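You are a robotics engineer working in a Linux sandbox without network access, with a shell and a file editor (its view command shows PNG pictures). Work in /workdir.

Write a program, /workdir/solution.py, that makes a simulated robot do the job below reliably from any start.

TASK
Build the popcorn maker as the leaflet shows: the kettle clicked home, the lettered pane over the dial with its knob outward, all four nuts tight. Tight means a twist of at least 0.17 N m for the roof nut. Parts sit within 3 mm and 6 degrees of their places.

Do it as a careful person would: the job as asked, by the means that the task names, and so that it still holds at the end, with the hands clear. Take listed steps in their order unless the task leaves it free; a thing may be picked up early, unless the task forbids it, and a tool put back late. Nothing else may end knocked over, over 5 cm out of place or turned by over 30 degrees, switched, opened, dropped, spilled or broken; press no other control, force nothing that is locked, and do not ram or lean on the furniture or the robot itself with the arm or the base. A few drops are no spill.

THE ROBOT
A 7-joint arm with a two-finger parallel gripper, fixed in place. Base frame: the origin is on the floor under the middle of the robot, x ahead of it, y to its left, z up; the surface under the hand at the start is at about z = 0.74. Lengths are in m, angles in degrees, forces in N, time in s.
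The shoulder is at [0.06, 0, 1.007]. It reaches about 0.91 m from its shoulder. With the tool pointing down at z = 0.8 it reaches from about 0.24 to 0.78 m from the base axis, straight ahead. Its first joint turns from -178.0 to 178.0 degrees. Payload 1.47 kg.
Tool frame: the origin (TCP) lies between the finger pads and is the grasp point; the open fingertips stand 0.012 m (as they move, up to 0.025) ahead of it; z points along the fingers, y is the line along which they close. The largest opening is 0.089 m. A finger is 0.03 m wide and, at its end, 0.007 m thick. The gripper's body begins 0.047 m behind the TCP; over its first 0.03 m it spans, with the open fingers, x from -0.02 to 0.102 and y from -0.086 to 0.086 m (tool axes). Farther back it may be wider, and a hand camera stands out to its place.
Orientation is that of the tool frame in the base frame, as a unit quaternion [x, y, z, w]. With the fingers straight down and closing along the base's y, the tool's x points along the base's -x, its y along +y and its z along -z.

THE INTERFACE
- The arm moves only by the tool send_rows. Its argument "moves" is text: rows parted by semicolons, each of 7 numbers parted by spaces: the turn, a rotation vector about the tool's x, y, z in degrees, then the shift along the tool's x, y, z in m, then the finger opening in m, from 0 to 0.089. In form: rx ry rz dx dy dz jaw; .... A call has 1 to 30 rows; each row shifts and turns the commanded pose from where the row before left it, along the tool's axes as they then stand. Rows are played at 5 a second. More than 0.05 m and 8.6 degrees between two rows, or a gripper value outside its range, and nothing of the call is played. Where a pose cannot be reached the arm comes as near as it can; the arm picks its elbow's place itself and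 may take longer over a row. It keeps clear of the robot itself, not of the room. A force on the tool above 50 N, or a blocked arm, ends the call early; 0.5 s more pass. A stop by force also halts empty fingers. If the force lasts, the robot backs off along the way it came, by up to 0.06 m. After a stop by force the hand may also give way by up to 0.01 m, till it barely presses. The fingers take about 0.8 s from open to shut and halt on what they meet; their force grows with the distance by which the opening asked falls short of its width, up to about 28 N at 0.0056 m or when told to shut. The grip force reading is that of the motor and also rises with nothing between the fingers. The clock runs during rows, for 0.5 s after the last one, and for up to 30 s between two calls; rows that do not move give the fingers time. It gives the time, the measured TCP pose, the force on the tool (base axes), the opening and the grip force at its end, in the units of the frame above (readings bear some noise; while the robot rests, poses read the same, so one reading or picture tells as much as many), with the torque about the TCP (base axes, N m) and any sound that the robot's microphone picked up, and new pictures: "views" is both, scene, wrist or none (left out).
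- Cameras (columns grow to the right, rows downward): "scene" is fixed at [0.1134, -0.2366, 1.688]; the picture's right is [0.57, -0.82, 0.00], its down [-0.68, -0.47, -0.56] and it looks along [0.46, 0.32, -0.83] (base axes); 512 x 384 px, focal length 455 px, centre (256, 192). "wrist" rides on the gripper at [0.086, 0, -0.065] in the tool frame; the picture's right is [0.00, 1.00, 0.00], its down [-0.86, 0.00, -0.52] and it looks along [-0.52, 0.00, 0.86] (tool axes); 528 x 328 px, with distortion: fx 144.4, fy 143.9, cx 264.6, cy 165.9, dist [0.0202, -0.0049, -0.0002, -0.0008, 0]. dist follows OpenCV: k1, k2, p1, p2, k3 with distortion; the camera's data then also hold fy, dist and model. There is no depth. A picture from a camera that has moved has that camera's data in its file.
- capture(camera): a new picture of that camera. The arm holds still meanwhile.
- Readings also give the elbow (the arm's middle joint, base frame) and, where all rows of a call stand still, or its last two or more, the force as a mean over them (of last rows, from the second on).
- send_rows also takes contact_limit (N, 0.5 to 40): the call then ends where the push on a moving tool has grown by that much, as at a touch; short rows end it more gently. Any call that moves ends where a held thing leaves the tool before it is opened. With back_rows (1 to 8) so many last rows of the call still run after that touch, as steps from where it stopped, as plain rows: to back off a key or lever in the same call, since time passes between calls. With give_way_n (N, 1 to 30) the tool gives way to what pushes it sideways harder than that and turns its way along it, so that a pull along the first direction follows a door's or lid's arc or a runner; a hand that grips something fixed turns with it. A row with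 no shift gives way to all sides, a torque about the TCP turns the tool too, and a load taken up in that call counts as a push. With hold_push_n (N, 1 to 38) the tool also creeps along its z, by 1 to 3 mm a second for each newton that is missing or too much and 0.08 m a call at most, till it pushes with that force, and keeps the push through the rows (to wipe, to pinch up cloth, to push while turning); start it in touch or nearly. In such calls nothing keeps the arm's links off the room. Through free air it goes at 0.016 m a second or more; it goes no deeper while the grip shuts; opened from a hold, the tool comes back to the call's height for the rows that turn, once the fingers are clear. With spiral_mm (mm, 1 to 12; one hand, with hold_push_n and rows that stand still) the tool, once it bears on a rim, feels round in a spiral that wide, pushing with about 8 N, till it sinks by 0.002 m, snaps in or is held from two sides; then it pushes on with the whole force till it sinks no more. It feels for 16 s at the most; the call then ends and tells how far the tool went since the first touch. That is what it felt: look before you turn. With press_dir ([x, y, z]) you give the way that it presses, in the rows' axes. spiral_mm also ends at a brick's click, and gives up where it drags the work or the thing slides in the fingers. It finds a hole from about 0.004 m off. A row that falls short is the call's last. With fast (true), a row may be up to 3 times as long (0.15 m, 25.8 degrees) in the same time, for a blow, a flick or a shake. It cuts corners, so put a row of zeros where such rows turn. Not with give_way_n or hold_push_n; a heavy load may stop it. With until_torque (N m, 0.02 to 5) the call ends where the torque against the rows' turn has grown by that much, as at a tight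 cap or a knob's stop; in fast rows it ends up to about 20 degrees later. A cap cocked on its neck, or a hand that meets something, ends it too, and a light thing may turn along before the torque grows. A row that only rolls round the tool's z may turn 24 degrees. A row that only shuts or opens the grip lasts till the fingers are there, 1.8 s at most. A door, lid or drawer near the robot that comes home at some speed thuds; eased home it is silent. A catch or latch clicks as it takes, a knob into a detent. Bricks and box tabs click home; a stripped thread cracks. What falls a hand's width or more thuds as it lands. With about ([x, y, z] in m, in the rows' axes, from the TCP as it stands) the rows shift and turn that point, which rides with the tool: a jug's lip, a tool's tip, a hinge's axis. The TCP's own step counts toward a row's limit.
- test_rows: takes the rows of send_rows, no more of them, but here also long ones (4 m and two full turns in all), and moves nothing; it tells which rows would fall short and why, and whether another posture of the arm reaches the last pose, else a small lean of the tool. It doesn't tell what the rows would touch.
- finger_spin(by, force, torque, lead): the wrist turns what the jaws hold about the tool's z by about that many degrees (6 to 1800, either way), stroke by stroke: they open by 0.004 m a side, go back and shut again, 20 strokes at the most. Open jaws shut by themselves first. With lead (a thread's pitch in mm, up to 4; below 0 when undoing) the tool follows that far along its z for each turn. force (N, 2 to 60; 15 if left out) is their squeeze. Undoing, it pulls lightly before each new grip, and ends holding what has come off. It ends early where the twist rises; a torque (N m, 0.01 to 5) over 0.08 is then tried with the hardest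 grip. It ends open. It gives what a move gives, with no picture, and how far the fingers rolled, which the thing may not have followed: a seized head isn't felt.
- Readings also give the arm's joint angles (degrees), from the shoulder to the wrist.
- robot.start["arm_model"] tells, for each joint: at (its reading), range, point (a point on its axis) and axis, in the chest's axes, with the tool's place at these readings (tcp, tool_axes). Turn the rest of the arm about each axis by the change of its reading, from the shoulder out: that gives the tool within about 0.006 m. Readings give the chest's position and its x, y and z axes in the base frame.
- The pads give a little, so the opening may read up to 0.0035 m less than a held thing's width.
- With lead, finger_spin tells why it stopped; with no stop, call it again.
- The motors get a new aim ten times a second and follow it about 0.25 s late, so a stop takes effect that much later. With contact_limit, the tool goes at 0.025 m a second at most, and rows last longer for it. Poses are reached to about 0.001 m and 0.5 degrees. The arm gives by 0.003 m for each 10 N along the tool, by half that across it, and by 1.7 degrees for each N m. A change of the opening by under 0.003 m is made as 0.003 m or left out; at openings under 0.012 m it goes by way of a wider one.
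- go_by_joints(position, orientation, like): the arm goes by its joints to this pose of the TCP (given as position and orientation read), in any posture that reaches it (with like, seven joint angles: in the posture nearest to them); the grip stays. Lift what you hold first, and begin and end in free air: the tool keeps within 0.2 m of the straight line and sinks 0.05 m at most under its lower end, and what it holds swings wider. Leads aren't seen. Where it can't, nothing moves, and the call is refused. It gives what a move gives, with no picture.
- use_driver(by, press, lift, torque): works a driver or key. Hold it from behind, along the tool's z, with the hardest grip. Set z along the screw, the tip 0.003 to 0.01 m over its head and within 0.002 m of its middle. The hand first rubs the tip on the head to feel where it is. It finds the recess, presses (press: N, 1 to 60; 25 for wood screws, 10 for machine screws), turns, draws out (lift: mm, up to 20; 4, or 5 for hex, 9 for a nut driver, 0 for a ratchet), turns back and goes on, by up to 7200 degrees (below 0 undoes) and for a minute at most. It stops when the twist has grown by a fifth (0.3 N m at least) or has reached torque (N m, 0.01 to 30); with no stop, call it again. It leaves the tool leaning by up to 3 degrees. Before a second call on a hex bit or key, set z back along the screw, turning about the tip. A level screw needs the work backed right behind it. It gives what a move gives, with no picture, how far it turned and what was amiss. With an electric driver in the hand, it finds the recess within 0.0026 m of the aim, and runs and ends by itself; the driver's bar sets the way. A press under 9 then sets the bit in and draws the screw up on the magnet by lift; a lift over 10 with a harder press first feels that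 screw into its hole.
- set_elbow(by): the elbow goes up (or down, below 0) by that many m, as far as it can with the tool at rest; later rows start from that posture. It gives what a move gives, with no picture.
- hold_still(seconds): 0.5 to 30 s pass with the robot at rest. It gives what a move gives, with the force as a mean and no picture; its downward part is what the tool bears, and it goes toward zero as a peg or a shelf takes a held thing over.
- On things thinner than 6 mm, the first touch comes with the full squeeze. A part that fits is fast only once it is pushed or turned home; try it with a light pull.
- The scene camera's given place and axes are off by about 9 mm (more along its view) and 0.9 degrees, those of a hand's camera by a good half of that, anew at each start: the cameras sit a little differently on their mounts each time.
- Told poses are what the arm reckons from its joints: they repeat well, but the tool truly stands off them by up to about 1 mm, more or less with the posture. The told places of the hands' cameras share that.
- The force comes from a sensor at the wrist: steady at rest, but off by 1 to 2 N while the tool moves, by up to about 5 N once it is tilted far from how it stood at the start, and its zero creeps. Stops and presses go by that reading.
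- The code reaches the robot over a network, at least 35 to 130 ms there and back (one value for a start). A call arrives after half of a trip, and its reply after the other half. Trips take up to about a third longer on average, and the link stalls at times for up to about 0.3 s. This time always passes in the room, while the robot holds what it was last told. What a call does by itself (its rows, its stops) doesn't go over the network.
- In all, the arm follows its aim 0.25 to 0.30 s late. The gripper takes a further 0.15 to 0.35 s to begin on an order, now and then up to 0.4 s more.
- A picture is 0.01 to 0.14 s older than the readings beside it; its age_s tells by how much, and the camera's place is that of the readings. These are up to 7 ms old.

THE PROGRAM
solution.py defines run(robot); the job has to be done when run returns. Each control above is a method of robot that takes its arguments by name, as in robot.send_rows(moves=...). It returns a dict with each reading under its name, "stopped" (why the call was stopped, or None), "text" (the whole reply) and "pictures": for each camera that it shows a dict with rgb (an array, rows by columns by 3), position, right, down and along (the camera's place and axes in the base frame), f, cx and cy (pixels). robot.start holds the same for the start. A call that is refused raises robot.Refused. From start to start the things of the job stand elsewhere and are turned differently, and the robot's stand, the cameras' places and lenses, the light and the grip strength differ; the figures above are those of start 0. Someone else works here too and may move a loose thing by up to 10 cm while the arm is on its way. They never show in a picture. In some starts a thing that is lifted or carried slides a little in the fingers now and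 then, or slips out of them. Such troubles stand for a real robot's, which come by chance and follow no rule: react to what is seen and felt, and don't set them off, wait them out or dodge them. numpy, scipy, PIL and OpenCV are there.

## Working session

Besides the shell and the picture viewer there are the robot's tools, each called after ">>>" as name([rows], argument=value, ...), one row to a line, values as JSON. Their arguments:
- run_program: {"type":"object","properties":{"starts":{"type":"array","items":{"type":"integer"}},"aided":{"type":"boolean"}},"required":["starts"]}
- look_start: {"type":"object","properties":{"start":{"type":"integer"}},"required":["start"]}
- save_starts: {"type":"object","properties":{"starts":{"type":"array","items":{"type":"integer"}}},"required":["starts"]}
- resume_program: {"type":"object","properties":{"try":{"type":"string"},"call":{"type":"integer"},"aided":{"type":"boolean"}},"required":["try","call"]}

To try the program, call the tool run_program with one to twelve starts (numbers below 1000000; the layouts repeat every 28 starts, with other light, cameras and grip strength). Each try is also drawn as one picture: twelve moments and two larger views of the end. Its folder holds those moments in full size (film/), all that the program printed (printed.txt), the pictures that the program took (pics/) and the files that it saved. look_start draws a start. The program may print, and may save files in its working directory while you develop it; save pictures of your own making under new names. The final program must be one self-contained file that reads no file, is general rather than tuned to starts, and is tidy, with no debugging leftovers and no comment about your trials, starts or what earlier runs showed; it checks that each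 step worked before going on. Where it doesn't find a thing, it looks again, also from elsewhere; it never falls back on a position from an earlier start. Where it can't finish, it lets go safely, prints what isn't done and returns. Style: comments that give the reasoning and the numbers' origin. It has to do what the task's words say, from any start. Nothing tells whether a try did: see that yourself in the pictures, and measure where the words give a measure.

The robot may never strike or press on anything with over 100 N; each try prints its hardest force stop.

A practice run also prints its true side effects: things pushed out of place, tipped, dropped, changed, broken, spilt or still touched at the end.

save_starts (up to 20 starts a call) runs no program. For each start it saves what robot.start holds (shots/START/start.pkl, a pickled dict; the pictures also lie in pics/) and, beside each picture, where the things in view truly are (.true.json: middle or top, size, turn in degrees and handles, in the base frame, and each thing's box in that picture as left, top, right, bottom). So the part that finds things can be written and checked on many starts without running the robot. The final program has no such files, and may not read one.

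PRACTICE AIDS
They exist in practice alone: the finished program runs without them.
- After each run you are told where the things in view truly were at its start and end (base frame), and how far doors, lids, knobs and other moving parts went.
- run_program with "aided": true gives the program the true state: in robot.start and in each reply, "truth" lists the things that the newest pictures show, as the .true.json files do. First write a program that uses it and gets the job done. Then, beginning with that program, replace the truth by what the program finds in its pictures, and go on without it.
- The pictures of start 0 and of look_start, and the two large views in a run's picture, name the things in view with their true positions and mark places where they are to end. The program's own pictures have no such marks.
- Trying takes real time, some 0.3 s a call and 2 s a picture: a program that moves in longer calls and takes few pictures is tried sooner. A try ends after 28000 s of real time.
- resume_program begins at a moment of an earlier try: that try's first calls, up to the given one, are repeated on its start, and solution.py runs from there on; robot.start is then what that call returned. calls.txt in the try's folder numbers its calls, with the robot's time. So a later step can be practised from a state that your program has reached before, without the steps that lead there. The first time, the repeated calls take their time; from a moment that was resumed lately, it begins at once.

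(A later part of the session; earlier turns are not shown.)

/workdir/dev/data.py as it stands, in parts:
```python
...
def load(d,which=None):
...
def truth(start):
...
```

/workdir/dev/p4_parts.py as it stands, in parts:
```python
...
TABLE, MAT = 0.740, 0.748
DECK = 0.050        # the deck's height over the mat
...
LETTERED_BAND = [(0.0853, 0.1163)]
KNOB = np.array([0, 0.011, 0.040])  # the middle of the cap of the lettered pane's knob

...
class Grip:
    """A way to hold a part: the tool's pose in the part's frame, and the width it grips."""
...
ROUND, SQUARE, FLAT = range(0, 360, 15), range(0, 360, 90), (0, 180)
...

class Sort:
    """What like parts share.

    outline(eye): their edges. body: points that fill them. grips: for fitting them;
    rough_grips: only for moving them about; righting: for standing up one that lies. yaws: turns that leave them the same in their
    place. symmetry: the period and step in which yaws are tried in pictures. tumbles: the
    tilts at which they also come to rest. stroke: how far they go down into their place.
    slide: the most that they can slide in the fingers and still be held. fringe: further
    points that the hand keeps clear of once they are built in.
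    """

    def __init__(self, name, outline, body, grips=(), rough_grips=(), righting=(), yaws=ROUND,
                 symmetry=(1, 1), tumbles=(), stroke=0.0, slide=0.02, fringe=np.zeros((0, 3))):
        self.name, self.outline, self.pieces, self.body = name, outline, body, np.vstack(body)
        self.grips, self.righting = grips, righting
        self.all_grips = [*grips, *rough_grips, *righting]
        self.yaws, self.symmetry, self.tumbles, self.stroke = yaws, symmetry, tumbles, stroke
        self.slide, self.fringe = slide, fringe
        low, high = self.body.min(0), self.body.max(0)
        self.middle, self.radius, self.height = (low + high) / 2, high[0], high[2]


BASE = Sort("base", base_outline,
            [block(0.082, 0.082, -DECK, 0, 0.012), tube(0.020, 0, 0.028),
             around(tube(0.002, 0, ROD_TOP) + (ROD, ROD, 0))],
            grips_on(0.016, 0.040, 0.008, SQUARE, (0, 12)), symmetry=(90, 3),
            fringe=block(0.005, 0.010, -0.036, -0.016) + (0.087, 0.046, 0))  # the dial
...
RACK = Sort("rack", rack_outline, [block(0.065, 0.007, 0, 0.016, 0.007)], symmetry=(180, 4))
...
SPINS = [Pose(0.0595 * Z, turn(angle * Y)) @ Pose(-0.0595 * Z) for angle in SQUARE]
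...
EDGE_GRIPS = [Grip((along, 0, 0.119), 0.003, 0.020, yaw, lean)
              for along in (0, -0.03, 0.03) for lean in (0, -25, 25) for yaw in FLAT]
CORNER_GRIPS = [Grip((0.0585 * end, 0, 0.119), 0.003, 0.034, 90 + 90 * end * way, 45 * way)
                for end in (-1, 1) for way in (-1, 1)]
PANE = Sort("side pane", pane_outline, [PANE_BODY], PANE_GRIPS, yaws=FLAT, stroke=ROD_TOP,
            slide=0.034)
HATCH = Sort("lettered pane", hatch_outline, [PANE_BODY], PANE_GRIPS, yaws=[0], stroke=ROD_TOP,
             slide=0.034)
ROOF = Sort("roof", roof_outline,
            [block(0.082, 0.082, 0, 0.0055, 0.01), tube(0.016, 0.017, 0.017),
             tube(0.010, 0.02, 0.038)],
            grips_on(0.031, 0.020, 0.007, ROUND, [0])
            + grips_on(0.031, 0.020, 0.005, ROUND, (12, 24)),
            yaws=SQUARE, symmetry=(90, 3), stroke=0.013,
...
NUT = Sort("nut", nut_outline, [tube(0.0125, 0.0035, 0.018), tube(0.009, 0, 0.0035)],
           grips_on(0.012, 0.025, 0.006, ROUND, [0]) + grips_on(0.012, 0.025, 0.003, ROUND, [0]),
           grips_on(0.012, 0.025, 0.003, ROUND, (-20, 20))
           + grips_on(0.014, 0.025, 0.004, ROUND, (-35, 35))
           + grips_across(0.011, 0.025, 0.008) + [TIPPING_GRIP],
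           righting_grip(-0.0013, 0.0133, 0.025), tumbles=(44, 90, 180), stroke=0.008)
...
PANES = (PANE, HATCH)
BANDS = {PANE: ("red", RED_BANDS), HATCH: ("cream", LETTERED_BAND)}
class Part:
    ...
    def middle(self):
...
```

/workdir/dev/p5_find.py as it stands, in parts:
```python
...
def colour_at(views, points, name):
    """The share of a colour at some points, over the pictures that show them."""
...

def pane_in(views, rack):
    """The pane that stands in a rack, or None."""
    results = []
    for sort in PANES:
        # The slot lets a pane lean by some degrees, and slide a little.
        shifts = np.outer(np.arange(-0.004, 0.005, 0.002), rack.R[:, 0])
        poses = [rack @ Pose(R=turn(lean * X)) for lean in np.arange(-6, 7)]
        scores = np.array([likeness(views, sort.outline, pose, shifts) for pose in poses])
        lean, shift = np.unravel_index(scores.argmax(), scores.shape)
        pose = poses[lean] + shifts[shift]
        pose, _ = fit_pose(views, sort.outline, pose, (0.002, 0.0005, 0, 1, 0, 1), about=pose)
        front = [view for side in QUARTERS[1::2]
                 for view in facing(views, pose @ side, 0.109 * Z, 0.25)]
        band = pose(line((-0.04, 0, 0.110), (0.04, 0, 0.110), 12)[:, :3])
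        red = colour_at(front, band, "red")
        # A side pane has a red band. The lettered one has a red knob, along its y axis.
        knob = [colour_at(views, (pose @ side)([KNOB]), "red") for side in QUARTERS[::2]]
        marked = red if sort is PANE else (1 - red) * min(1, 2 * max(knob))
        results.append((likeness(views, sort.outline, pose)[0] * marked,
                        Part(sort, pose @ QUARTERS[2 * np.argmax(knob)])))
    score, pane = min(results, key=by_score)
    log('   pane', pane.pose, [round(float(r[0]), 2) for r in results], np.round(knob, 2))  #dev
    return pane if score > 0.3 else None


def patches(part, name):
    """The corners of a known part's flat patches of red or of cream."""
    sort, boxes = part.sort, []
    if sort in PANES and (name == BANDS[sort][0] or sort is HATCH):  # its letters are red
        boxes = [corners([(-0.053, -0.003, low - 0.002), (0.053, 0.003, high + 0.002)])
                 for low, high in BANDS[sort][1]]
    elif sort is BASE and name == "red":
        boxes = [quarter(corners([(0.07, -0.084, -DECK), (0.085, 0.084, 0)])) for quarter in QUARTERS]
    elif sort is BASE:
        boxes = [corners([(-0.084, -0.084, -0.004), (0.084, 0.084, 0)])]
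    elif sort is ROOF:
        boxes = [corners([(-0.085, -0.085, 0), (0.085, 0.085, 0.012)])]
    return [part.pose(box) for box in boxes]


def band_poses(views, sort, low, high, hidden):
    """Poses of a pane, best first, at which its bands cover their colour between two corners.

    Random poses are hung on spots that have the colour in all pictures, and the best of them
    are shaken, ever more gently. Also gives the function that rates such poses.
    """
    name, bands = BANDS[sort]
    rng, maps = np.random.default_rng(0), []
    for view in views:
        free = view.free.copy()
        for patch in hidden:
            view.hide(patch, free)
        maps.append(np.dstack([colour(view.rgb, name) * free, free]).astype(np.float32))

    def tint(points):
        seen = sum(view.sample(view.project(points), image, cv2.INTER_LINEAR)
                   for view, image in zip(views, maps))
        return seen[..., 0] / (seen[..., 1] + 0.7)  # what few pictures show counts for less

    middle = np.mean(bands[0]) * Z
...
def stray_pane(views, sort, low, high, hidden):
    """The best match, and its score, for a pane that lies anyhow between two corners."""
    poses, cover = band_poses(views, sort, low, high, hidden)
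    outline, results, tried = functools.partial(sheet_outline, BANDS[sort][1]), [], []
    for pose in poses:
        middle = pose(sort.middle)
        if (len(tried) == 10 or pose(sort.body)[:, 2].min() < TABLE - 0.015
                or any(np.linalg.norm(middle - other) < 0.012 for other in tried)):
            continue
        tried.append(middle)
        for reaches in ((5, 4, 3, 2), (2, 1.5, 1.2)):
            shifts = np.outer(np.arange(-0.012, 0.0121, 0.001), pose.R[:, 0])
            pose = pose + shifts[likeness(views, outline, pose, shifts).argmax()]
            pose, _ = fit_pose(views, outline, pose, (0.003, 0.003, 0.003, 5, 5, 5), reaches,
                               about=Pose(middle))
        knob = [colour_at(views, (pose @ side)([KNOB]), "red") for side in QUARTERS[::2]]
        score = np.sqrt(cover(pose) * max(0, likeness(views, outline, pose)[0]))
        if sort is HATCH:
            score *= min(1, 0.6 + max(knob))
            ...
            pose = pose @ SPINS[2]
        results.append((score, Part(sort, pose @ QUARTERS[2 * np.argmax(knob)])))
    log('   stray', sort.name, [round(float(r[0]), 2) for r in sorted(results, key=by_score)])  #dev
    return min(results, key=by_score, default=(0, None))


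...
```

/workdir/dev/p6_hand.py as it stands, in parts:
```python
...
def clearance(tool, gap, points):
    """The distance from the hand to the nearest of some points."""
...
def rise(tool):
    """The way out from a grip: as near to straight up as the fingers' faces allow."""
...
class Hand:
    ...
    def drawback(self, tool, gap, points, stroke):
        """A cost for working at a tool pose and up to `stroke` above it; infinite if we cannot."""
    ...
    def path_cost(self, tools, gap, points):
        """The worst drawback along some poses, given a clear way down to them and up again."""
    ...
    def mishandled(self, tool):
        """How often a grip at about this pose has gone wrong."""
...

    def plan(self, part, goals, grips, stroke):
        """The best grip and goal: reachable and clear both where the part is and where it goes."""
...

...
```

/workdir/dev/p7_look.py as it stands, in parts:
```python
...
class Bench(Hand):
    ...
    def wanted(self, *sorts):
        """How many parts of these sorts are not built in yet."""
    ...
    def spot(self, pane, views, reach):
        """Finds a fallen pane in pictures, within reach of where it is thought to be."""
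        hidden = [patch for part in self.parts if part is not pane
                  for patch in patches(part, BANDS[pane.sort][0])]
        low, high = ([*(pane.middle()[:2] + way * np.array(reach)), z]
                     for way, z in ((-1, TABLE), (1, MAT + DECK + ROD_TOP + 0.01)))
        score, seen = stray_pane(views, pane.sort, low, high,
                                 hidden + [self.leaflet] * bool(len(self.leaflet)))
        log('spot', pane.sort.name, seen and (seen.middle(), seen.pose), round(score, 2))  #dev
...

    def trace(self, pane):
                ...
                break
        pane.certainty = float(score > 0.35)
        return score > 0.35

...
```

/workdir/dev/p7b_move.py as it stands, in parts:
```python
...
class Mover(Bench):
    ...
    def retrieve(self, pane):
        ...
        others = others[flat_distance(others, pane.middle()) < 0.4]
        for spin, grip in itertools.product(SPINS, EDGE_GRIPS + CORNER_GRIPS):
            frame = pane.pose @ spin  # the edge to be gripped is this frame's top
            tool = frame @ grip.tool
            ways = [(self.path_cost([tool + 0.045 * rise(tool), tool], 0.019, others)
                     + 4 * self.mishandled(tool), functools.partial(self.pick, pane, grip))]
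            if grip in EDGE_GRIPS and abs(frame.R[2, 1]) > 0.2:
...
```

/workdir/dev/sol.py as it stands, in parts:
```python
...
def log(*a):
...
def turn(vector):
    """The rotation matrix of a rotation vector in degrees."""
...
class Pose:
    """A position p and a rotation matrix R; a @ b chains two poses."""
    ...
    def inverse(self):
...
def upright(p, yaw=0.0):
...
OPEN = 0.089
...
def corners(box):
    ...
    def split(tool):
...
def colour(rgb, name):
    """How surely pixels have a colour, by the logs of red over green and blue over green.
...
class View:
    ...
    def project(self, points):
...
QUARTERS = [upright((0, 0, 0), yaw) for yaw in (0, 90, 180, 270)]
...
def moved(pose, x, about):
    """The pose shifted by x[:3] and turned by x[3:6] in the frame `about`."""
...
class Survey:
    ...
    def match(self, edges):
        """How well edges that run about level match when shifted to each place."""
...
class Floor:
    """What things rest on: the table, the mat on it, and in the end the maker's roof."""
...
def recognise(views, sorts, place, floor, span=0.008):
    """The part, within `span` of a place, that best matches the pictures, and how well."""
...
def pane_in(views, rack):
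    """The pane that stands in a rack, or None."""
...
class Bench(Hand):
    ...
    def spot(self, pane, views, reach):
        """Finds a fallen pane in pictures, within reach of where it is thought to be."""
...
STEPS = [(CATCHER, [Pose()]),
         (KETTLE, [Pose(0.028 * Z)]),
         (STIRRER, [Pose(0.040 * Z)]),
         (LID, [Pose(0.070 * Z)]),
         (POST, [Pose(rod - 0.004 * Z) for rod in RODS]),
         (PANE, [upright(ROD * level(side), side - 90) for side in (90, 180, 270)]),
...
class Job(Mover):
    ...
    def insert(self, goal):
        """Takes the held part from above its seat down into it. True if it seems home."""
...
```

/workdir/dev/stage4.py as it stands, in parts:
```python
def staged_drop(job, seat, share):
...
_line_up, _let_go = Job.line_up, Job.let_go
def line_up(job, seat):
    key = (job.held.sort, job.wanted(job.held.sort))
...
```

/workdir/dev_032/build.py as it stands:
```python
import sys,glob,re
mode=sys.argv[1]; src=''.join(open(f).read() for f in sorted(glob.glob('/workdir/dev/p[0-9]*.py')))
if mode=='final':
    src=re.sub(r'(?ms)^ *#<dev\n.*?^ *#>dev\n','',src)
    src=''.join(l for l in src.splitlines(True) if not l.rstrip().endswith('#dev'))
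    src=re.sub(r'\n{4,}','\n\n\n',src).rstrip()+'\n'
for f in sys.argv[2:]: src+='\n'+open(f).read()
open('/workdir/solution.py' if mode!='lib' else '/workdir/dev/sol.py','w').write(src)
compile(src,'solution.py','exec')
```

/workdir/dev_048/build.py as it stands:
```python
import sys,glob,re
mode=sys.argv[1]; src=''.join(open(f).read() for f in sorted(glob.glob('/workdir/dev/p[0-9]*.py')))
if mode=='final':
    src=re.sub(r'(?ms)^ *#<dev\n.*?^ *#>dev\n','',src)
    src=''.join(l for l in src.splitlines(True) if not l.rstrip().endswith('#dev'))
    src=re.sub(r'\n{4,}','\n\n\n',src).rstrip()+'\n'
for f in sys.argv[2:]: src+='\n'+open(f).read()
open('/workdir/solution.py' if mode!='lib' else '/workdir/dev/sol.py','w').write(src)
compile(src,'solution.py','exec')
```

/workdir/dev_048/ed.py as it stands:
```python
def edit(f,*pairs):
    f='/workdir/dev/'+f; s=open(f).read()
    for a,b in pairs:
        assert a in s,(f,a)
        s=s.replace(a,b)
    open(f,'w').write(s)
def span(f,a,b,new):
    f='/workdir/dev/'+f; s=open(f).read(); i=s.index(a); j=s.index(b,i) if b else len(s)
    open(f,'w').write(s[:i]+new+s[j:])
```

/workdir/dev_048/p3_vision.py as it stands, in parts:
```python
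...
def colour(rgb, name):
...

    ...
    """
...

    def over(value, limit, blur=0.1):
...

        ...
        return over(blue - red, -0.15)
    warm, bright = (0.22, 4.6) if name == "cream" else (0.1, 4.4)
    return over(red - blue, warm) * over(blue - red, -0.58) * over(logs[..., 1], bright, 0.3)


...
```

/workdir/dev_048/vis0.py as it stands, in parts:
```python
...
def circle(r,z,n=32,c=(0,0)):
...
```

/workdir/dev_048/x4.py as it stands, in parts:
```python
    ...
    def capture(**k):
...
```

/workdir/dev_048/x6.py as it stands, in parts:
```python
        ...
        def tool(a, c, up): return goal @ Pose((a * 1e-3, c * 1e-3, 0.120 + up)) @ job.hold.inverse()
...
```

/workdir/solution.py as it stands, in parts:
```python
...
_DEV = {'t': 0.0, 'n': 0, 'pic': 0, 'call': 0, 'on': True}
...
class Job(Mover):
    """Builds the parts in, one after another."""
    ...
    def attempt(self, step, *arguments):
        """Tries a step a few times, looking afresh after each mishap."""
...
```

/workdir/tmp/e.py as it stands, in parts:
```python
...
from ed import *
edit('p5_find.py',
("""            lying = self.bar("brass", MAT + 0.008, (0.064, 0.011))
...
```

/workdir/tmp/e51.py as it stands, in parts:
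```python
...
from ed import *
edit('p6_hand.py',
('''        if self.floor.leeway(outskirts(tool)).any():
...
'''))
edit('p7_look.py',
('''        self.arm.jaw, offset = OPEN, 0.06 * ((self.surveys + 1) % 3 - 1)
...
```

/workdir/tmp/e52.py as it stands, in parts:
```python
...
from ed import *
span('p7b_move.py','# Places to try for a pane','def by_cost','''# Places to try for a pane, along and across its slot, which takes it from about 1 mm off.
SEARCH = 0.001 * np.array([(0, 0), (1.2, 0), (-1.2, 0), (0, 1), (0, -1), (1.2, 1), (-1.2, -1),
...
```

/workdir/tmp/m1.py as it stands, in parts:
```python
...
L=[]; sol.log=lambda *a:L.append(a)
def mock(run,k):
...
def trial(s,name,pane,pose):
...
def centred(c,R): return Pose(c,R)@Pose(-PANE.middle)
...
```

```bash
cd /workdir && cat > tmp/e53.py <<'EOF'
import sys; sys.path.insert(0,'dev')
from ed import *
span('p5_find.py','def patches(part, name):','def band_poses','''def patches(part, name, eye):
    """The corners of a known part's flat patches of red or of cream that face an eye."""
    sort, boxes = part.sort, []
    if sort in PANES and (name == BANDS[sort][0] or sort is HATCH):  # its letters are red
        boxes = [corners([(-0.053, -0.003, low - 0.002), (0.053, 0.003, high + 0.002)])
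                 for low, high in BANDS[sort][1]]
    elif sort is BASE and name == "red":
        boxes = [quarter(corners([(0.08, -0.084, -DECK), (0.085, 0.084, 0)]))
                 for quarter in QUARTERS if (part.pose @ quarter).inverse()(eye)[0] > 0.08]
    elif sort is BASE:
        boxes = [corners([(-0.084, -0.084, -0.004), (0.084, 0.084, 0)])]
    elif sort is RACK and name == "cream":
        boxes = [sort.body]
    elif sort is ROOF:
        boxes = [corners([(-0.085, -0.085, 0), (0.085, 0.085, 0.012)])]
    return [part.pose(box) for box in boxes]


''')
edit('p5_find.py',('''        for patch in hidden:
''','''        for patch in hidden(view.camera.p):
'''),
('''    Random poses are hung''','''    hidden(eye) gives patches to leave out. Random poses are hung'''),
('''        for reaches in ((5, 4, 3, 2), (2, 1.5, 1.2)):
''','''        for reaches in ((5, 4, 3, 2), (2, 1.5, 1.2)):
            pose = max((pose @ spin for spin in SPINS), key=cover)  # it is all but square
'''))
edit('p7_look.py',('''        hidden = [patch for part in self.parts if part is not pane
                  for patch in patches(part, BANDS[pane.sort][0])]
''','''        def hidden(eye):
            known = [patch for part in self.parts if part is not pane
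                     for patch in patches(part, BANDS[pane.sort][0], eye)]
            return known + [self.leaflet] if len(self.leaflet) else known

'''),
('''stray_pane(views, pane.sort, low, high,
                                 hidden + [self.leaflet] * bool(len(self.leaflet)))''','''stray_pane(views, pane.sort, low, high, hidden)'''))
EOF
python3 tmp/e53.py; python3 dev/build.py lib; python3 tmp/f1.py
```

```text
236 198 0.57 [-0. -0.  3.] <0.6771 -0.0280 0.7496 yaw -179.2 tilt 87.5> [ 0.   -1.    0.04] [0.57, 0.56, 0.4, 0.37] 3.4s
237 152 0.63 [0. 1. 2.] <0.8177 -0.1695 0.7460 yaw 46.0 tilt 85.9> [-0.03 -1.    0.07] [0.63, 0.63, 0.63, 0.31] 3.2s
238 149 0.4 [-37. -72.   3.] <0.4113 -0.3378 0.7507 yaw -28.8 tilt 77.7> [ 0.16 -0.96  0.21] [0.4, 0.36, 0.35, 0.22] 2.0s
238 154 0.43 [ 2. -1.  1.] <0.5005 -0.1615 0.7707 yaw 153.2 tilt 99.4> [-0.17 -0.97 -0.16] [0.43, 0.42, 0.42, 0.37] 1.6s
239 150 0.58 [-0. -0. -1.] <0.6690 -0.2224 0.7629 yaw -74.5 tilt 7.1> [-0.    0.12  0.99] [0.58, 0.46, 0.42, 0.42] 3.4s
240 127 0.24 [  71. -118.   57.] <0.5579 0.0863 0.7480 yaw 0.0 tilt 0.0> [0. 0. 1.] [0.24, 0.24, 0.21, 0.16] 1.8s
240 132 0.72 [ 0. -0.  0.] <0.5170 0.1523 0.7501 yaw -149.9 tilt 89.8> [-0.02  1.    0.  ] [0.72, 0.37, 0.21, 0.17] 1.9s
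241 134 0.61 [1. 0. 2.] <0.5239 -0.2079 0.7496 yaw -177.4 tilt 82.6> [0.   0.99 0.13] [0.61, 0.61, 0.61, 0.53] 3.3s
241 162 0.73 [0. 0. 1.] <0.6919 -0.2204 0.8074 yaw -0.6 tilt 89.3> [-0.77  0.63  0.01] [0.73, 0.73, 0.73, 0.36] 3.1s
243 135 0.51 [ 0. -0.  4.] <0.4225 0.1529 0.7433 yaw -116.3 tilt 83.3> [-0.03 -0.99  0.12] [0.51, 0.51, 0.5, 0.33] 3.3s
245 120 0.23 [-129.  310.   48.] <0.6331 -0.0749 0.7480 yaw 0.0 tilt 0.0> [0. 0. 1.] [0.23, 0.2, 0.18, 0.18] 3.3s
246 146 0.41 [-0. -0.  3.] <0.6451 -0.0678 0.7509 yaw -6.6 tilt 16.1> [ 0.01 -0.28  0.96] [0.41, 0.34, 0.28, 0.27] 3.4s
247 102 0.42 [-1. -1.  2.] <0.6612 -0.2798 0.7496 yaw 90.2 tilt 5.6> [-0.   0.1  1. ] [0.42, 0.36, 0.29, 0.28] 3.1s
```

```bash
cd /workdir && cat > tmp/f2.py <<'EOF'
exec(open('/workdir/tmp/m1.py').read().split("if __name__")[0])
ims=[]
for st,p in((240,127),(238,149)):
    V=load(f'049_start{st}',range(p-4,p+1))
    for v in V[:4]:
        c=colour(v.rgb,'cream')*v.free; im=v.rgb[...,::-1].copy(); im=im*(1-c[...,None]*.8)+c[...,None]*.8*np.array([0,255,0]); ims.append(cv2.resize(im[:285].astype(np.uint8),None,fx=.75,fy=.75))
cv2.imwrite('tmp/m.png',np.vstack([np.hstack(ims[i:i+4]) for i in range(0,len(ims),4)]))
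EOF
python3 tmp/f2.py
```

```text
(no output)
```

View /workdir/tmp/m.png

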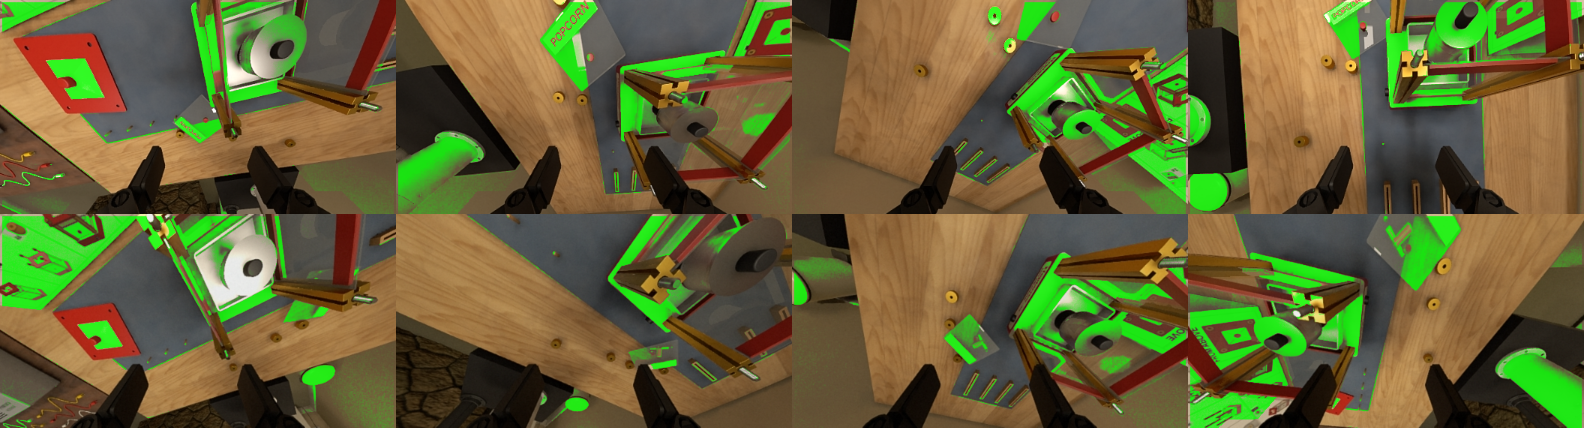

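```bash
cd /workdir && cat > tmp/e54.py <<'EOF'
import sys; sys.path.insert(0,'dev')
from ed import *
edit('p3_vision.py',('''    warm, bright = (0.22, 4.6) if name == "cream" else (0.1, 4.4)
    return over(red - blue, warm) * over(blue - red, -0.58) * over(logs[..., 1], bright, 0.3)
''','''    # Wood seen through a pane has the hue of the lettered band's cream, but is duller.
    warm, bright, blur = (0.22, 4.95, 0.6) if name == "cream" else (0.1, 4.4, 0.3)
    return over(red - blue, warm) * over(blue - red, -0.58) * over(logs[..., 1], bright, blur)
'''))
EOF
python3 tmp/e54.py; grep -n '"cream"' dev/p*.py | cut -c1-140; python3 dev/build.py lib; python3 tmp/f1.py 238 240; cat > tmp/f3.py <<'EOF'
exec(open('/workdir/tmp/m1.py').read().split("if __name__")[0])
import re
# the standing lettered pane: pane_in with the new knob, and the stray finder on the same pictures
for d in sorted(glob.glob('/workdir/runs/032_start*'))+sorted(glob.glob('/workdir/runs/049_start*')):
    run=d.split('/')[-1]; meta=[json.loads(l) for l in open(d+'/pics.txt')]
    ns=[m['n'] for m in meta if m['tag']=='close lettered pane']
    if not ns or not glob.glob(d+'/ck_11*'): continue
    s=mock(run,11); V=load(run,ns[:3]); 
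    pane=[q for q in s.parts if q.sort in PANES and not q.built]
    if not pane or not pane[0].rack: continue
    pane=pane[0]; rack=recognise(V,[RACK],pane.rack.pose.p,s.floor)[1].pose; L.clear(); seen=pane_in(V,rack)
    if not seen: print(run,'none',L[-1]); continue
    line_=f'{run} {seen.sort.name} {seen.pose.yaw:.0f} {L[-1][2:]} true {[t["yaw"] for t in truth(int(run[-3:])) if "hatch" in t["name"]]}'
    pane.sort=HATCH; c=seen.middle(); pane.pose=seen.pose; sc=s.spot(pane,V,(.2,.2)); print(line_,'| stray',round(sc,2),np.round((pane.middle()-c)*1e3),round(pane.pose.yaw),flush=True)
EOF
python3 tmp/f3.py
```

```text
dev/p3_vision.py:24:    warm, bright, blur = (0.22, 4.95, 0.6) if name == "cream" else (0.1, 4.4, 0.3)
dev/p4_parts.py:279:BANDS = {PANE: ("red", RED_BANDS), HATCH: ("cream", LETTERED_BAND)}
dev/p5_find.py:299:    elif sort is RACK and name == "cream":
238 149 0.41 [-34. -71.   5.] <0.4178 -0.3393 0.7540 yaw -24.7 tilt 79.0> [ 0.21 -0.96  0.19] [0.41, 0.39, 0.33, 0.32] 2.1s
238 154 0.4 [ 1. -0.  2.] <0.4998 -0.1612 0.7726 yaw 152.7 tilt 100.0> [-0.17 -0.97 -0.17] [0.4, 0.4, 0.36, 0.36] 1.8s
240 127 0.56 [-0. -1. -0.] <0.5168 0.1521 0.7498 yaw -149.5 tilt 89.8> [0. 1. 0.] [0.56, 0.56, 0.3, 0.3] 1.9s
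240 132 0.75 [ 0. -0.  0.] <0.5170 0.1523 0.7501 yaw -149.9 tilt 89.8> [-0.02  1.    0.  ] [0.75, 0.73, 0.72, 0.43] 2.0s
049_start238 none ('   pane', <0.5306 -0.3851 0.7480 yaw 89.7 tilt 1.9>, [-0.0, -0.0], array([0., 0.]))
049_start240 none ('   pane', <0.5337 -0.2297 0.7480 yaw 90.4 tilt 4.6>, [-0.0, 0.0], array([0., 0.]))
049_start247 lettered pane 90 ([0.0, 0.62], array([0.68, 0.  ])) true [-90.0] | stray 0.2 [0. 0. 0.] 90
```

```bash
cd /workdir && cat > tmp/f3.py <<'EOF'
exec(open('/workdir/tmp/m1.py').read().split("if __name__")[0])
import re
fl=Floor.__new__(Floor); fl.pose=Pose((.62,0,MAT))
for d in sorted(glob.glob('/workdir/runs/032_start*'))+sorted(glob.glob('/workdir/runs/049_start*')):
    run=d.split('/')[-1]; meta=[json.loads(l) for l in open(d+'/pics.txt')]; hit=None
    for l in open(d+'/log.txt'):
        m=re.match(r'\[\d+s c\d+ p(\d+)\]    pane <(\S+) (\S+) \S+ yaw (\S+) tilt \S+ \[(\S+), (\S+)\] (.*)',l)
        if m and float(m[6])>.3 and meta[int(m[1])-1]['tag'].startswith('close'): hit=m
    if not hit: continue
    p=int(hit[1]); V=load(run,range(p-2,p+1)); fl.pose=Pose((.62,float(hit[3])+.32,MAT))
    rack=recognise(V,[RACK],np.array([float(hit[2]),float(hit[3]),0]),fl)[1].pose; L.clear(); seen=pane_in(V,rack)
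    print(run,'old',hit[4],hit[6],hit[7],'new',round(seen.pose.yaw,1),L[-1][2:],flush=True)
EOF
python3 tmp/f3.py
```

```text
032_start224 old 90.2 0.62 [0.67 0.  ] new 90.2 ([0.0, 0.62], array([0.7, 0. ]))
032_start225 old 89.7 0.68 [0.67 0.  ] new 89.7 ([0.0, 0.68], array([0.54, 0.  ]))
032_start226 old 89.2 0.66 [0.67 0.  ] new 89.2 ([0.0, 0.52], array([0.4, 0. ]))
032_start227 old 90.0 0.68 [0.67 0.22] new 90.1 ([0.0, 0.68], array([0.51, 0.  ]))
032_start228 old 90.2 0.71 [0.67 0.  ] new 90.2 ([0.0, 0.44], array([0.31, 0.  ]))
032_start229 old 90.2 0.69 [0.67 0.  ] new 90.2 ([0.0, 0.47], array([0.34, 0.  ]))
032_start230 old 90.0 0.68 [0.67 0.  ] new 90.0 ([0.0, 0.67], array([0.55, 0.  ]))
032_start231 old 89.8 0.58 [0.49 0.  ] new 89.8 ([0.0, 0.47], array([0.39, 0.  ]))
032_start232 old 90.1 0.71 [0.67 0.  ] new 90.1 ([0.0, 0.7], array([0.73, 0.01]))
032_start233 old 90.3 0.69 [0.67 0.  ] new 90.2 ([0.0, 0.69], array([0.6 , 0.04]))
032_start234 old 90.3 0.72 [0.67 0.  ] new 90.3 ([0.0, 0.72], array([0.68, 0.  ]))
032_start235 old 90.0 0.65 [0.67 0.  ] new 90.0 ([0.0, 0.65], array([0.63, 0.  ]))
049_start236 old 90.4 0.64 [0.66 0.  ] new 90.4 ([0.0, 0.52], array([0.41, 0.  ]))
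049_start237 old 90.1 0.68 [0.67 0.  ] new 90.1 ([0.0, 0.68], array([0.77, 0.  ]))
049_start238 old 89.4 0.66 [0.67 0.  ] new 89.3 ([0.0, 0.46], array([0.35, 0.  ]))Traceback (most recent call last):
  File "/workdir/tmp/f3.py", line 12, in <module>
    print(run,'old',hit[4],hit[6],hit[7],'new',round(seen.pose.yaw,1),L[-1][2:],flush=True)
                                                     ^^^^^^^^^
AttributeError: 'NoneType' object has no attribute 'pose'
```

```bash
cd /workdir && cat > tmp/f4.py <<'EOF'
src=open('/workdir/tmp/f3.py').read()
src=src.replace("for d in sorted(glob.glob('/workdir/runs/032_start*'))+sorted(glob.glob('/workdir/runs/049_start*')):","ims=[]\nfor d in ['/workdir/runs/032_start228','/workdir/runs/032_start229','/workdir/runs/049_start238','/workdir/runs/049_start239']:")
src=src[:src.index("    print(run,'old'")]+'''    pose=L[-1][1]; pose=pose if abs(pose.yaw-90)<20 else pose@QUARTERS[2]
    for v in V:
        uv=v.project(pose([KNOB]))[0]; S=6; M=np.array([[S,0,130-S*uv[0]],[0,S,130-S*uv[1]]]); im=cv2.warpAffine(np.ascontiguousarray(v.rgb[...,::-1]).astype(np.uint8),M,(260,260),flags=cv2.INTER_CUBIC)
        for q,c in (((0,.011,.04),(0,255,0)),((0,.010,.055),(255,0,0))):
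            q=v.project(pose([q]))[0]@M[:,:2].T+M[:,2]; cv2.circle(im,(int(q[0]),int(q[1])),3,c,-1)
        cv2.putText(im,run[-3:]+' '+str(v.number),(3,14),0,.5,(0,255,0),1); ims.append(im)
cv2.imwrite('tmp/m.png',np.vstack([np.hstack(ims[i:i+6]) for i in range(0,len(ims),6)]))
'''
exec(src)
EOF
python3 tmp/f4.py
```

```text
(no output)
```

View /workdir/tmp/m.png

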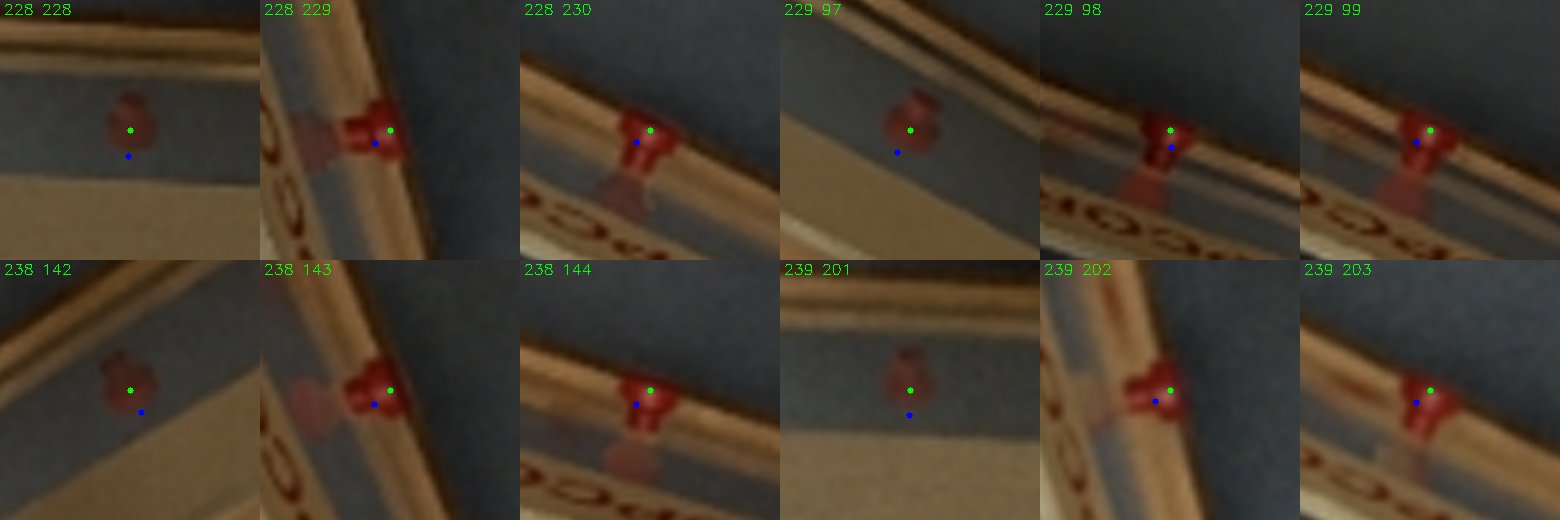

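```bash
cd /workdir && cat > tmp/e55.py <<'EOF'
import sys; sys.path.insert(0,'dev')
from ed import *
edit('p5_find.py',('''def pane_in(views, rack):''','''def knob_sides(views, pose):
    """How red it is where a pane's knob would be, in front of it and behind; it glints on top."""
    rim = KNOB + [(-0.004, -0.001, 0), (0.004, -0.001, 0)]
    return [colour_at(views, (pose @ side)(rim), "red") for side in QUARTERS[::2]]


def pane_in(views, rack):'''),
('''knob = [colour_at(views, (pose @ side)([KNOB]), "red") for side in QUARTERS[::2]]''','knob = knob_sides(views, pose)'))
EOF
python3 tmp/e55.py; python3 dev/build.py lib; sed -i "s/round(seen.pose.yaw,1)/seen and round(seen.pose.yaw,1)/" tmp/f3.py; python3 tmp/f3.py; python3 tmp/f1.py 238 240
```

```text
032_start224 old 90.2 0.62 [0.67 0.  ] new 90.2 ([0.0, 0.62], array([0.69, 0.  ]))
032_start225 old 89.7 0.68 [0.67 0.  ] new 89.7 ([0.0, 0.68], array([0.76, 0.  ]))
032_start226 old 89.2 0.66 [0.67 0.  ] new 89.2 ([0.0, 0.65], array([0.68, 0.  ]))
032_start227 old 90.0 0.68 [0.67 0.22] new 90.1 ([0.0, 0.68], array([0.74, 0.  ]))
032_start228 old 90.2 0.71 [0.67 0.  ] new 90.2 ([0.0, 0.7], array([0.67, 0.  ]))
032_start229 old 90.2 0.69 [0.67 0.  ] new 90.2 ([0.0, 0.69], array([0.75, 0.03]))
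032_start230 old 90.0 0.68 [0.67 0.  ] new 90.0 ([0.0, 0.67], array([0.78, 0.  ]))
032_start231 old 89.8 0.58 [0.49 0.  ] new 89.8 ([0.0, 0.6], array([0.68, 0.  ]))
032_start232 old 90.1 0.71 [0.67 0.  ] new 90.1 ([0.0, 0.7], array([0.76, 0.  ]))
032_start233 old 90.3 0.69 [0.67 0.  ] new 90.2 ([0.0, 0.69], array([0.73, 0.  ]))
032_start234 old 90.3 0.72 [0.67 0.  ] new 90.3 ([0.0, 0.72], array([0.71, 0.02]))
032_start235 old 90.0 0.65 [0.67 0.  ] new 90.0 ([0.0, 0.65], array([0.67, 0.  ]))
049_start236 old 90.4 0.64 [0.66 0.  ] new 90.4 ([0.0, 0.63], array([0.67, 0.  ]))
049_start237 old 90.1 0.68 [0.67 0.  ] new 90.1 ([0.0, 0.68], array([0.82, 0.  ]))
049_start238 old 89.4 0.66 [0.67 0.  ] new 89.3 ([0.0, 0.66], array([0.7, 0. ]))
049_start239 old 89.8 0.63 [0.66 0.  ] new 89.8 ([0.0, 0.63], array([0.67, 0.  ]))
049_start240 old 90.2 0.72 [0.67 0.14] new 90.2 ([0.0, 0.72], array([0.72, 0.  ]))
049_start241 old 90.3 0.7 [0.67 0.08] new 90.3 ([0.0, 0.7], array([0.67, 0.  ]))
049_start243 old 90.2 0.59 [0.66 0.  ] new 90.2 ([0.0, 0.59], array([0.68, 0.  ]))
049_start245 old 89.9 0.68 [0.67 0.  ] new 89.9 ([0.0, 0.68], array([0.7, 0. ]))
049_start246 old 89.6 0.63 [0.67 0.  ] new 89.6 ([0.0, 0.63], array([0.69, 0.03]))
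049_start247 old 90.1 0.62 [0.67 0.  ] new 90.1 ([0.0, 0.62], array([0.78, 0.  ]))
238 149 0.38 [-1.  1.  2.] <0.4987 -0.1598 0.7719 yaw 152.8 tilt 99.7> [-0.17 -0.97 -0.17] [0.38, 0.38, 0.36, 0.32] 2.3s
238 154 0.41 [ 1. -0.  2.] <0.4998 -0.1612 0.7726 yaw -27.3 tilt 100.0> [ 0.17  0.97 -0.17] [0.41, 0.41, 0.36, 0.36] 1.8s
240 127 0.56 [-0. -1. -0.] <0.5168 0.1521 0.7498 yaw -149.5 tilt 89.8> [0. 1. 0.] [0.56, 0.56, 0.3, 0.3] 1.9s
240 132 0.75 [ 0. -0.  0.] <0.5170 0.1523 0.7501 yaw -149.9 tilt 89.8> [-0.02  1.    0.  ] [0.75, 0.73, 0.72, 0.43] 2.0s
```

```bash
cd /workdir && cat > tmp/e56.py <<'EOF'
import sys; sys.path.insert(0,'dev')
from ed import *
edit('p4_parts.py',('''class Sort:
''','''def knob_grip(yaw, lean, spin):
    """Fingers that lean 35 degrees to take the lettered pane by its knob as it lies, and 55
    the other way to stand it up. Their leading corners stay just off its face."""
    grip = Grip(KNOB - 0.009 * Z, 0.013, 0, yaw, lean)
    grip.tool, grip.spot = moved(grip.tool, np.array([0, 0, 0, 0, spin, 0]), Pose(KNOB)), KNOB
    return grip


class Sort:
'''),
('''PANE = Sort("side pane"''','''KNOB_GRIPS = [knob_grip(*way, spin) for way in ((270, 55), (90, -55)) for spin in ROUND]
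PANE = Sort("side pane"'''),
('KNOB = np.array([0, 0.011, 0.040])','KNOB = np.array([0, 0.0115, 0.040])'))
edit('p7b_move.py',('''        for spin, grip in itertools.product(SPINS, EDGE_GRIPS + CORNER_GRIPS):
''','''        grips = list(itertools.product(SPINS, EDGE_GRIPS + CORNER_GRIPS))
        grips += [(Pose(), grip) for grip in KNOB_GRIPS if pane.sort is HATCH]
        for spin, grip in grips:
'''),
('''self.path_cost([tool + 0.045 * rise(tool), tool], 0.019, others)
                     + 4 * self.mishandled(tool), functools.partial(self.pick, pane, grip))]''','''self.grip_cost(tool, grip.width, others),
                     functools.partial(self.pick, pane, grip))]'''))
edit('p6_hand.py',('''    def plan(self, part, goals, grips, stroke):''','''    def grip_cost(self, tool, width, others):
        """The cost of coming down to a tool pose and shutting the fingers there."""
        # Pads that close on a slope would push the part away along the table.
        slope = abs(tool.R[2, 1])
        if slope > 0.35 or clearance(tool, width, others) < 0.001:
            return np.inf
        return (self.drawback(tool, min(OPEN, width + 0.016), others, 0.05)
                + (slope / 0.15) ** 2 + 4 * self.mishandled(tool))

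    def plan(self, part, goals, grips, stroke):'''))
EOF
grep -n "def plan" -A 24 dev/p6_hand.py | head -5
```

```text
184:    def plan(self, part, goals, grips, stroke):
185-        """The best grip and goal: reachable and clear both where the part is and where it goes."""
186-        others, known = self.obstacles(but=part), {}
187-        best, choice = np.inf, None
188-        for grip in grips:
```

```bash
cd /workdir && python3 - <<'EOF'
s=open('tmp/e56.py').read()
s=s[:s.index("edit('p6_hand.py'")]
s=s.replace("""'''self.grip_cost(tool, grip.width, others),
                     functools.partial(self.pick, pane, grip))]'''""","""'''self.path_cost([tool + 0.045 * rise(tool), tool], grip.width + 0.016, others)
                     + 4 * self.mishandled(tool), functools.partial(self.pick, pane, grip))]'''""")
s+='''edit('p7b_move.py',("""            tool = frame @ grip.tool
""","""            tool = frame @ grip.tool
            if clearance(tool, grip.width, others) < 0.001:
                continue  # the fingers would shut on something else as well
"""))
'''
open('tmp/e56.py','w').write(s)
EOF
python3 tmp/e56.py && python3 dev/build.py lib && cat > tmp/m6.py <<'EOF'
exec(open('/workdir/tmp/m1.py').read().split("if __name__")[0])
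def case(st,k,p,sort):
    s=mock(f'049_start{st}',k); V=load(f'049_start{st}',range(p-4,p+1))
    loose=[q for q in s.parts if q.sort in PANES and not q.built]
    pane=max(loose,key=lambda q:q.pose.p[0]); pane.sort=sort; pane.rack=None; pane.pose=upright((*np.mean([v.camera.p for v in V],0)[:2],MAT))
    s.spot(pane,V,(.2,.2)); return s,pane
if __name__=='__main__':
  for c in [(238,11,154,HATCH),(239,8,150,PANE),(240,11,132,HATCH),(241,8,139,PANE),(241,8,167,PANE),(246,8,146,PANE)]:
    s,pane=case(*c); seats=[seat@upright((0,0,0),yaw) for seat in dict(STEPS)[pane.sort] for yaw in pane.sort.yaws]
    print(c[0],'direct',s.plan(pane,[s.base.pose@e for e in seats],pane.sort.grips,pane.sort.stroke) is not None,L[-1][3:])
    trial(s,str(c[0]),pane,pane.pose)
    if c[0]==240:
        B=s.base.pose.p
        for i in range(10):
            r=np.random.default_rng(i); a=r.uniform(0,360); 
            trial(s,f'knob up {a:.0f}',pane,centred((r.uniform(.5,.7),B[1]-r.uniform(.17,.2),MAT+.0015),turn(a*Z)@turn(90*X)))
EOF
python3 tmp/m6.py 2>&1 | cut -c1-250
```

```text
238 direct False (inf, None)
238 pick 1.2s [(np.float64(6.1), ('pick', <0.4732 -0.2040 0.7957 yaw -107.3 tilt 133.9>, array([0.    , 0.0115, 0.04  ]), ()))]
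239 direct False (inf, None)
239 pick 0.3s [(np.float64(3.13), ('pick', <0.6462 -0.1977 0.8855 yaw -74.5 tilt 172.9>, array([-0.03 ,  0.   ,  0.119]), ()))]
240 direct False (inf, None)
240 pick 1.1s [(np.float64(5.76), ('pick', <0.4979 0.1917 0.7822 yaw 74.8 tilt 145.8>, array([0.    , 0.0115, 0.04  ]), ()))]
knob up 229 pick 0.9s [(np.float64(6.62), ('pick', <0.5647 -0.0965 0.7814 yaw -40.7 tilt 145.0>, array([0.    , 0.0115, 0.04  ]), ()))]
knob up 184 pick 0.8s [(np.float64(11.04), ('pick', <0.6865 -0.1115 0.7814 yaw 19.3 tilt 145.0>, array([0.    , 0.0115, 0.04  ]), ()))]
knob up 94 pick 1.0s [(np.float64(5.92), ('pick', <0.5455 -0.1115 0.7814 yaw 4.2 tilt 145.0>, array([0.    , 0.0115, 0.04  ]), ()))]
knob up 31 pick 0.8s [(np.float64(7.79), ('pick', <0.5374 -0.0986 0.7814 yaw 90.8 tilt 145.0>, array([0.    , 0.0115, 0.04  ]), ()))]
knob up 340 pick 0.7s [(np.float64(5.92), ('pick', <0.6050 -0.1004 0.7814 yaw 39.5 tilt 145.0>, array([0.    , 0.0115, 0.04  ]), ()))]
knob up 290 pick 0.7s [(np.float64(5.56), ('pick', <0.6756 -0.0979 0.7814 yaw 34.8 tilt 145.0>, array([0.    , 0.0115, 0.04  ]), ()))]
knob up 194 pick 1.1s [(np.float64(6.56), ('pick', <0.5696 -0.1122 0.7814 yaw -46.3 tilt 145.0>, array([0.    , 0.0115, 0.04  ]), ()))]
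knob up 225 pick 0.7s [(np.float64(10.66), ('pick', <0.6886 -0.1257 0.7814 yaw 30.0 tilt 145.0>, array([0.    , 0.0115, 0.04  ]), ()))]
knob up 118 pick 0.8s [(np.float64(11.66), ('pick', <0.6800 -0.1099 0.7814 yaw 87.7 tilt 145.0>, array([0.    , 0.0115, 0.04  ]), ()))]
knob up 313 pick 1.0s [(np.float64(6.14), ('pick', <0.5677 -0.0944 0.7814 yaw -136.7 tilt 145.0>, array([0.    , 0.0115, 0.04  ]), ()))]
241 direct False (inf, None)
241 False 0.4s [(inf, None)]
241 direct False (inf, None)
241 False 0.4s [(inf, None)]
246 direct False (inf, None)
246 pick 0.8s [(np.float64(4.71), ('pick', <0.6481 -0.0337 0.8696 yaw -6.6 tilt 163.9>, array([0.   , 0.   , 0.119]), ()))]
```

```bash
cd /workdir && python3 - <<'EOF'
import sys; sys.path.insert(0,'dev')
from ed import *
edit('p5_find.py',('''        results.append((score, Part(sort, pose @ QUARTERS[2 * np.argmax(knob)])))
    log('   stray\'''','''        # A knob that is not seen is under the pane, through which it looks dull.
        side = np.argmax(knob - 0.15 * pose.R[2, 1] * np.array([1, -1]))
        results.append((score, Part(sort, pose @ QUARTERS[2 * side])))
    log('   stray\''''))
EOF
python3 dev/build.py lib; cat > tmp/m7.py <<'EOF'
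exec(open('/workdir/tmp/m6.py').read().split("if __name__=='__main__':\n  for c")[0])
ac=sol.arm_clearance
for c in [(241,8,139,PANE),(241,8,167,PANE),(238,11,154,HATCH)]:
    s,pane=case(*c); print(pane.pose,pane.pose.R[2],[(p.sort.name[:3],p.pose.p[:2]) for p in s.parts if not p.built and p is not pane]); pose=pane.pose
    trial(s,'now',pane,pose)
    sol.arm_clearance=lambda *a:1; trial(s,'no arm check',pane,pose); sol.arm_clearance=ac
    sf=s.stand_for; s.stand_for=lambda *a:(0,); trial(s,'no stand',pane,pose); s.stand_for=sf
    parts=s.parts; s.parts=[p for p in parts if p.sort is not NUT]; trial(s,'no nuts',pane,pose); s.parts=parts
EOF
python3 tmp/m7.py | cut -c1-420
```

```text
<0.5233 -0.2086 0.7498 yaw 2.2 tilt 84.2> [ 0.0084 -0.9949  0.101 ] [('roo', array([0.6678, 0.3754])), ('rac', array([ 0.5989, -0.2801])), ('rac', array([ 0.7292, -0.2799])), ('rac', array([ 0.6643, -0.2799])), ('rac', array([ 0.5341, -0.2797])), ('nut', array([ 0.4003, -0.2347])), ('nut', array([0.3855, 0.0872])), ('nut', array([0.3765, 0.4705])), ('nut', array([ 0.3607, -0.0417])), ('sid', array([ 0.599 , -0.2803])
now False 0.4s [(inf, None)]
no arm check False 0.4s [(inf, None)]
no stand False 0.4s [(inf, None)]
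no nuts scoop 0.8s [(np.float64(9.65), ('scoop', <0.4564 -0.1239 0.7581 yaw -62.7 tilt 87.1>, array([0.03 , 0.   , 0.119]), (np.float64(0.023999999999999997),)))]
<0.6922 -0.2205 0.8065 yaw 179.2 tilt 89.5> [ 0.7698 -0.6382  0.0096] [('roo', array([0.6678, 0.3754])), ('rac', array([ 0.5989, -0.2801])), ('rac', array([ 0.7292, -0.2799])), ('rac', array([ 0.6643, -0.2799])), ('rac', array([ 0.5341, -0.2797])), ('nut', array([ 0.4003, -0.2347])), ('nut', array([0.3855, 0.0872])), ('nut', array([0.3765, 0.4705])), ('nut', array([ 0.3607, -0.0417])), ('sid', array([ 0.599 , -0.2803
now False 0.4s [(inf, None)]
no arm check False 0.4s [(inf, None)]
no stand False 0.4s [(inf, None)]
no nuts False 0.5s [(inf, None)]
<0.4998 -0.1612 0.7726 yaw 152.7 tilt 100.0> [-0.1737 -0.9693 -0.1743] [('roo', array([0.6551, 0.3176])), ('rac', array([ 0.7282, -0.3801])), ('rac', array([ 0.6627, -0.38  ])), ('rac', array([ 0.5981, -0.38  ])), ('rac', array([ 0.5296, -0.3814])), ('nut', array([ 0.4002, -0.1153])), ('nut', array([ 0.4192, -0.1888])), ('nut', array([ 0.464 , -0.2848])), ('nut', array([0.3482, 0.0336])), ('sti', array([ 0.515 , -0.1
now False 0.3s [(inf, None)]
no arm check False 0.3s [(inf, None)]
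no stand False 0.3s [(inf, None)]
no nuts scoop 1.0s [(np.float64(10.69), ('scoop', <0.5438 -0.2144 0.7788 yaw -90.8 tilt 103.4>, array([-0.03 ,  0.   ,  0.119]), (np.float64(0.023999999999999997),)))]
```

```bash
cd /workdir && python3 - <<'EOF'
s=open('dev/stage4.py').read()
s=s[:s.index('def line_up(job, seat):')]+'''class Stop(Exception): pass
def line_up(job, seat):
    key = (job.held.sort, job.wanted(job.held.sort))
    if job.drops.get(key): staged_drop(job, seat, job.drops[key].pop())
    _line_up(job, seat)
def let_go(job):
    _let_go(job)
    if getattr(job, 'was_dropped', None):
        r = job.arm.robot.capture(camera="scene"); _DEV['call'] += 1
        log('TRUTH', [(t['name'], t['centre'], t.get('tilt')) for t in r.get('truth', []) if job.was_dropped in t['name']])
        job.was_dropped = None
_fetch = Job.fetch
def fetch(job, sort, vacant):
    try: return _fetch(job, sort, vacant)
    except Failed as e:
        if 'cannot be taken' in str(e) or 'was found' in str(e):
            job.futile = getattr(job, 'futile', 0) + (2 if 'cannot' in str(e) else 1)
            if job.futile > 1: log('MISHAP', e); raise Stop
        raise
Job.line_up, Job.let_go, Job.fetch = line_up, let_go, fetch
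def run(robot):
    try:
        job = Job(robot); left = job.restore([(sort, list(seats)) for sort, seats in STEPS])
        rng = np.random.default_rng(int(robot.start['pictures']['scene']['rgb'].astype(int).sum()))
        first = rng.integers(0, 4)
        job.drops = {(PANE, k): [rng.random()] for k in (3, 2, 1) if k <= first}
        job.drops[HATCH, 1] = list(rng.random(2)); log('plan of drops', [(k[0].name, k[1], v) for k, v in job.drops.items()])
        if job.attempt(job.prepare):
            job.checkpoint(left)
            while left[0][0] is not ROOF and job.attempt(job.build_in, *left[0]):
                left = [(sort, vacant) for sort, vacant in left if vacant]
                job.checkpoint(left)
        print('ended before', left[0][0].name); job.let_go()
    except Stop: log('GAVE UP'); print('GAVE UP')
    except Exception: log(_tb.format_exc()); print(_tb.format_exc()[-200:])
'''
open('dev/stage5.py','w').write(s)
EOF
sed -i 's/pane.certainty = float(score > 0.35)/pane.certainty = float(score > 0.33)/; s/return score > 0.35/return score > 0.33/' dev/p7_look.py
python3 dev/build.py dev dev/stage5.py && python3 -m pyflakes solution.py 2>/dev/null | head; python3 -c "import ast;ast.parse(open('solution.py').read())"
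```

```text
(no output)
```

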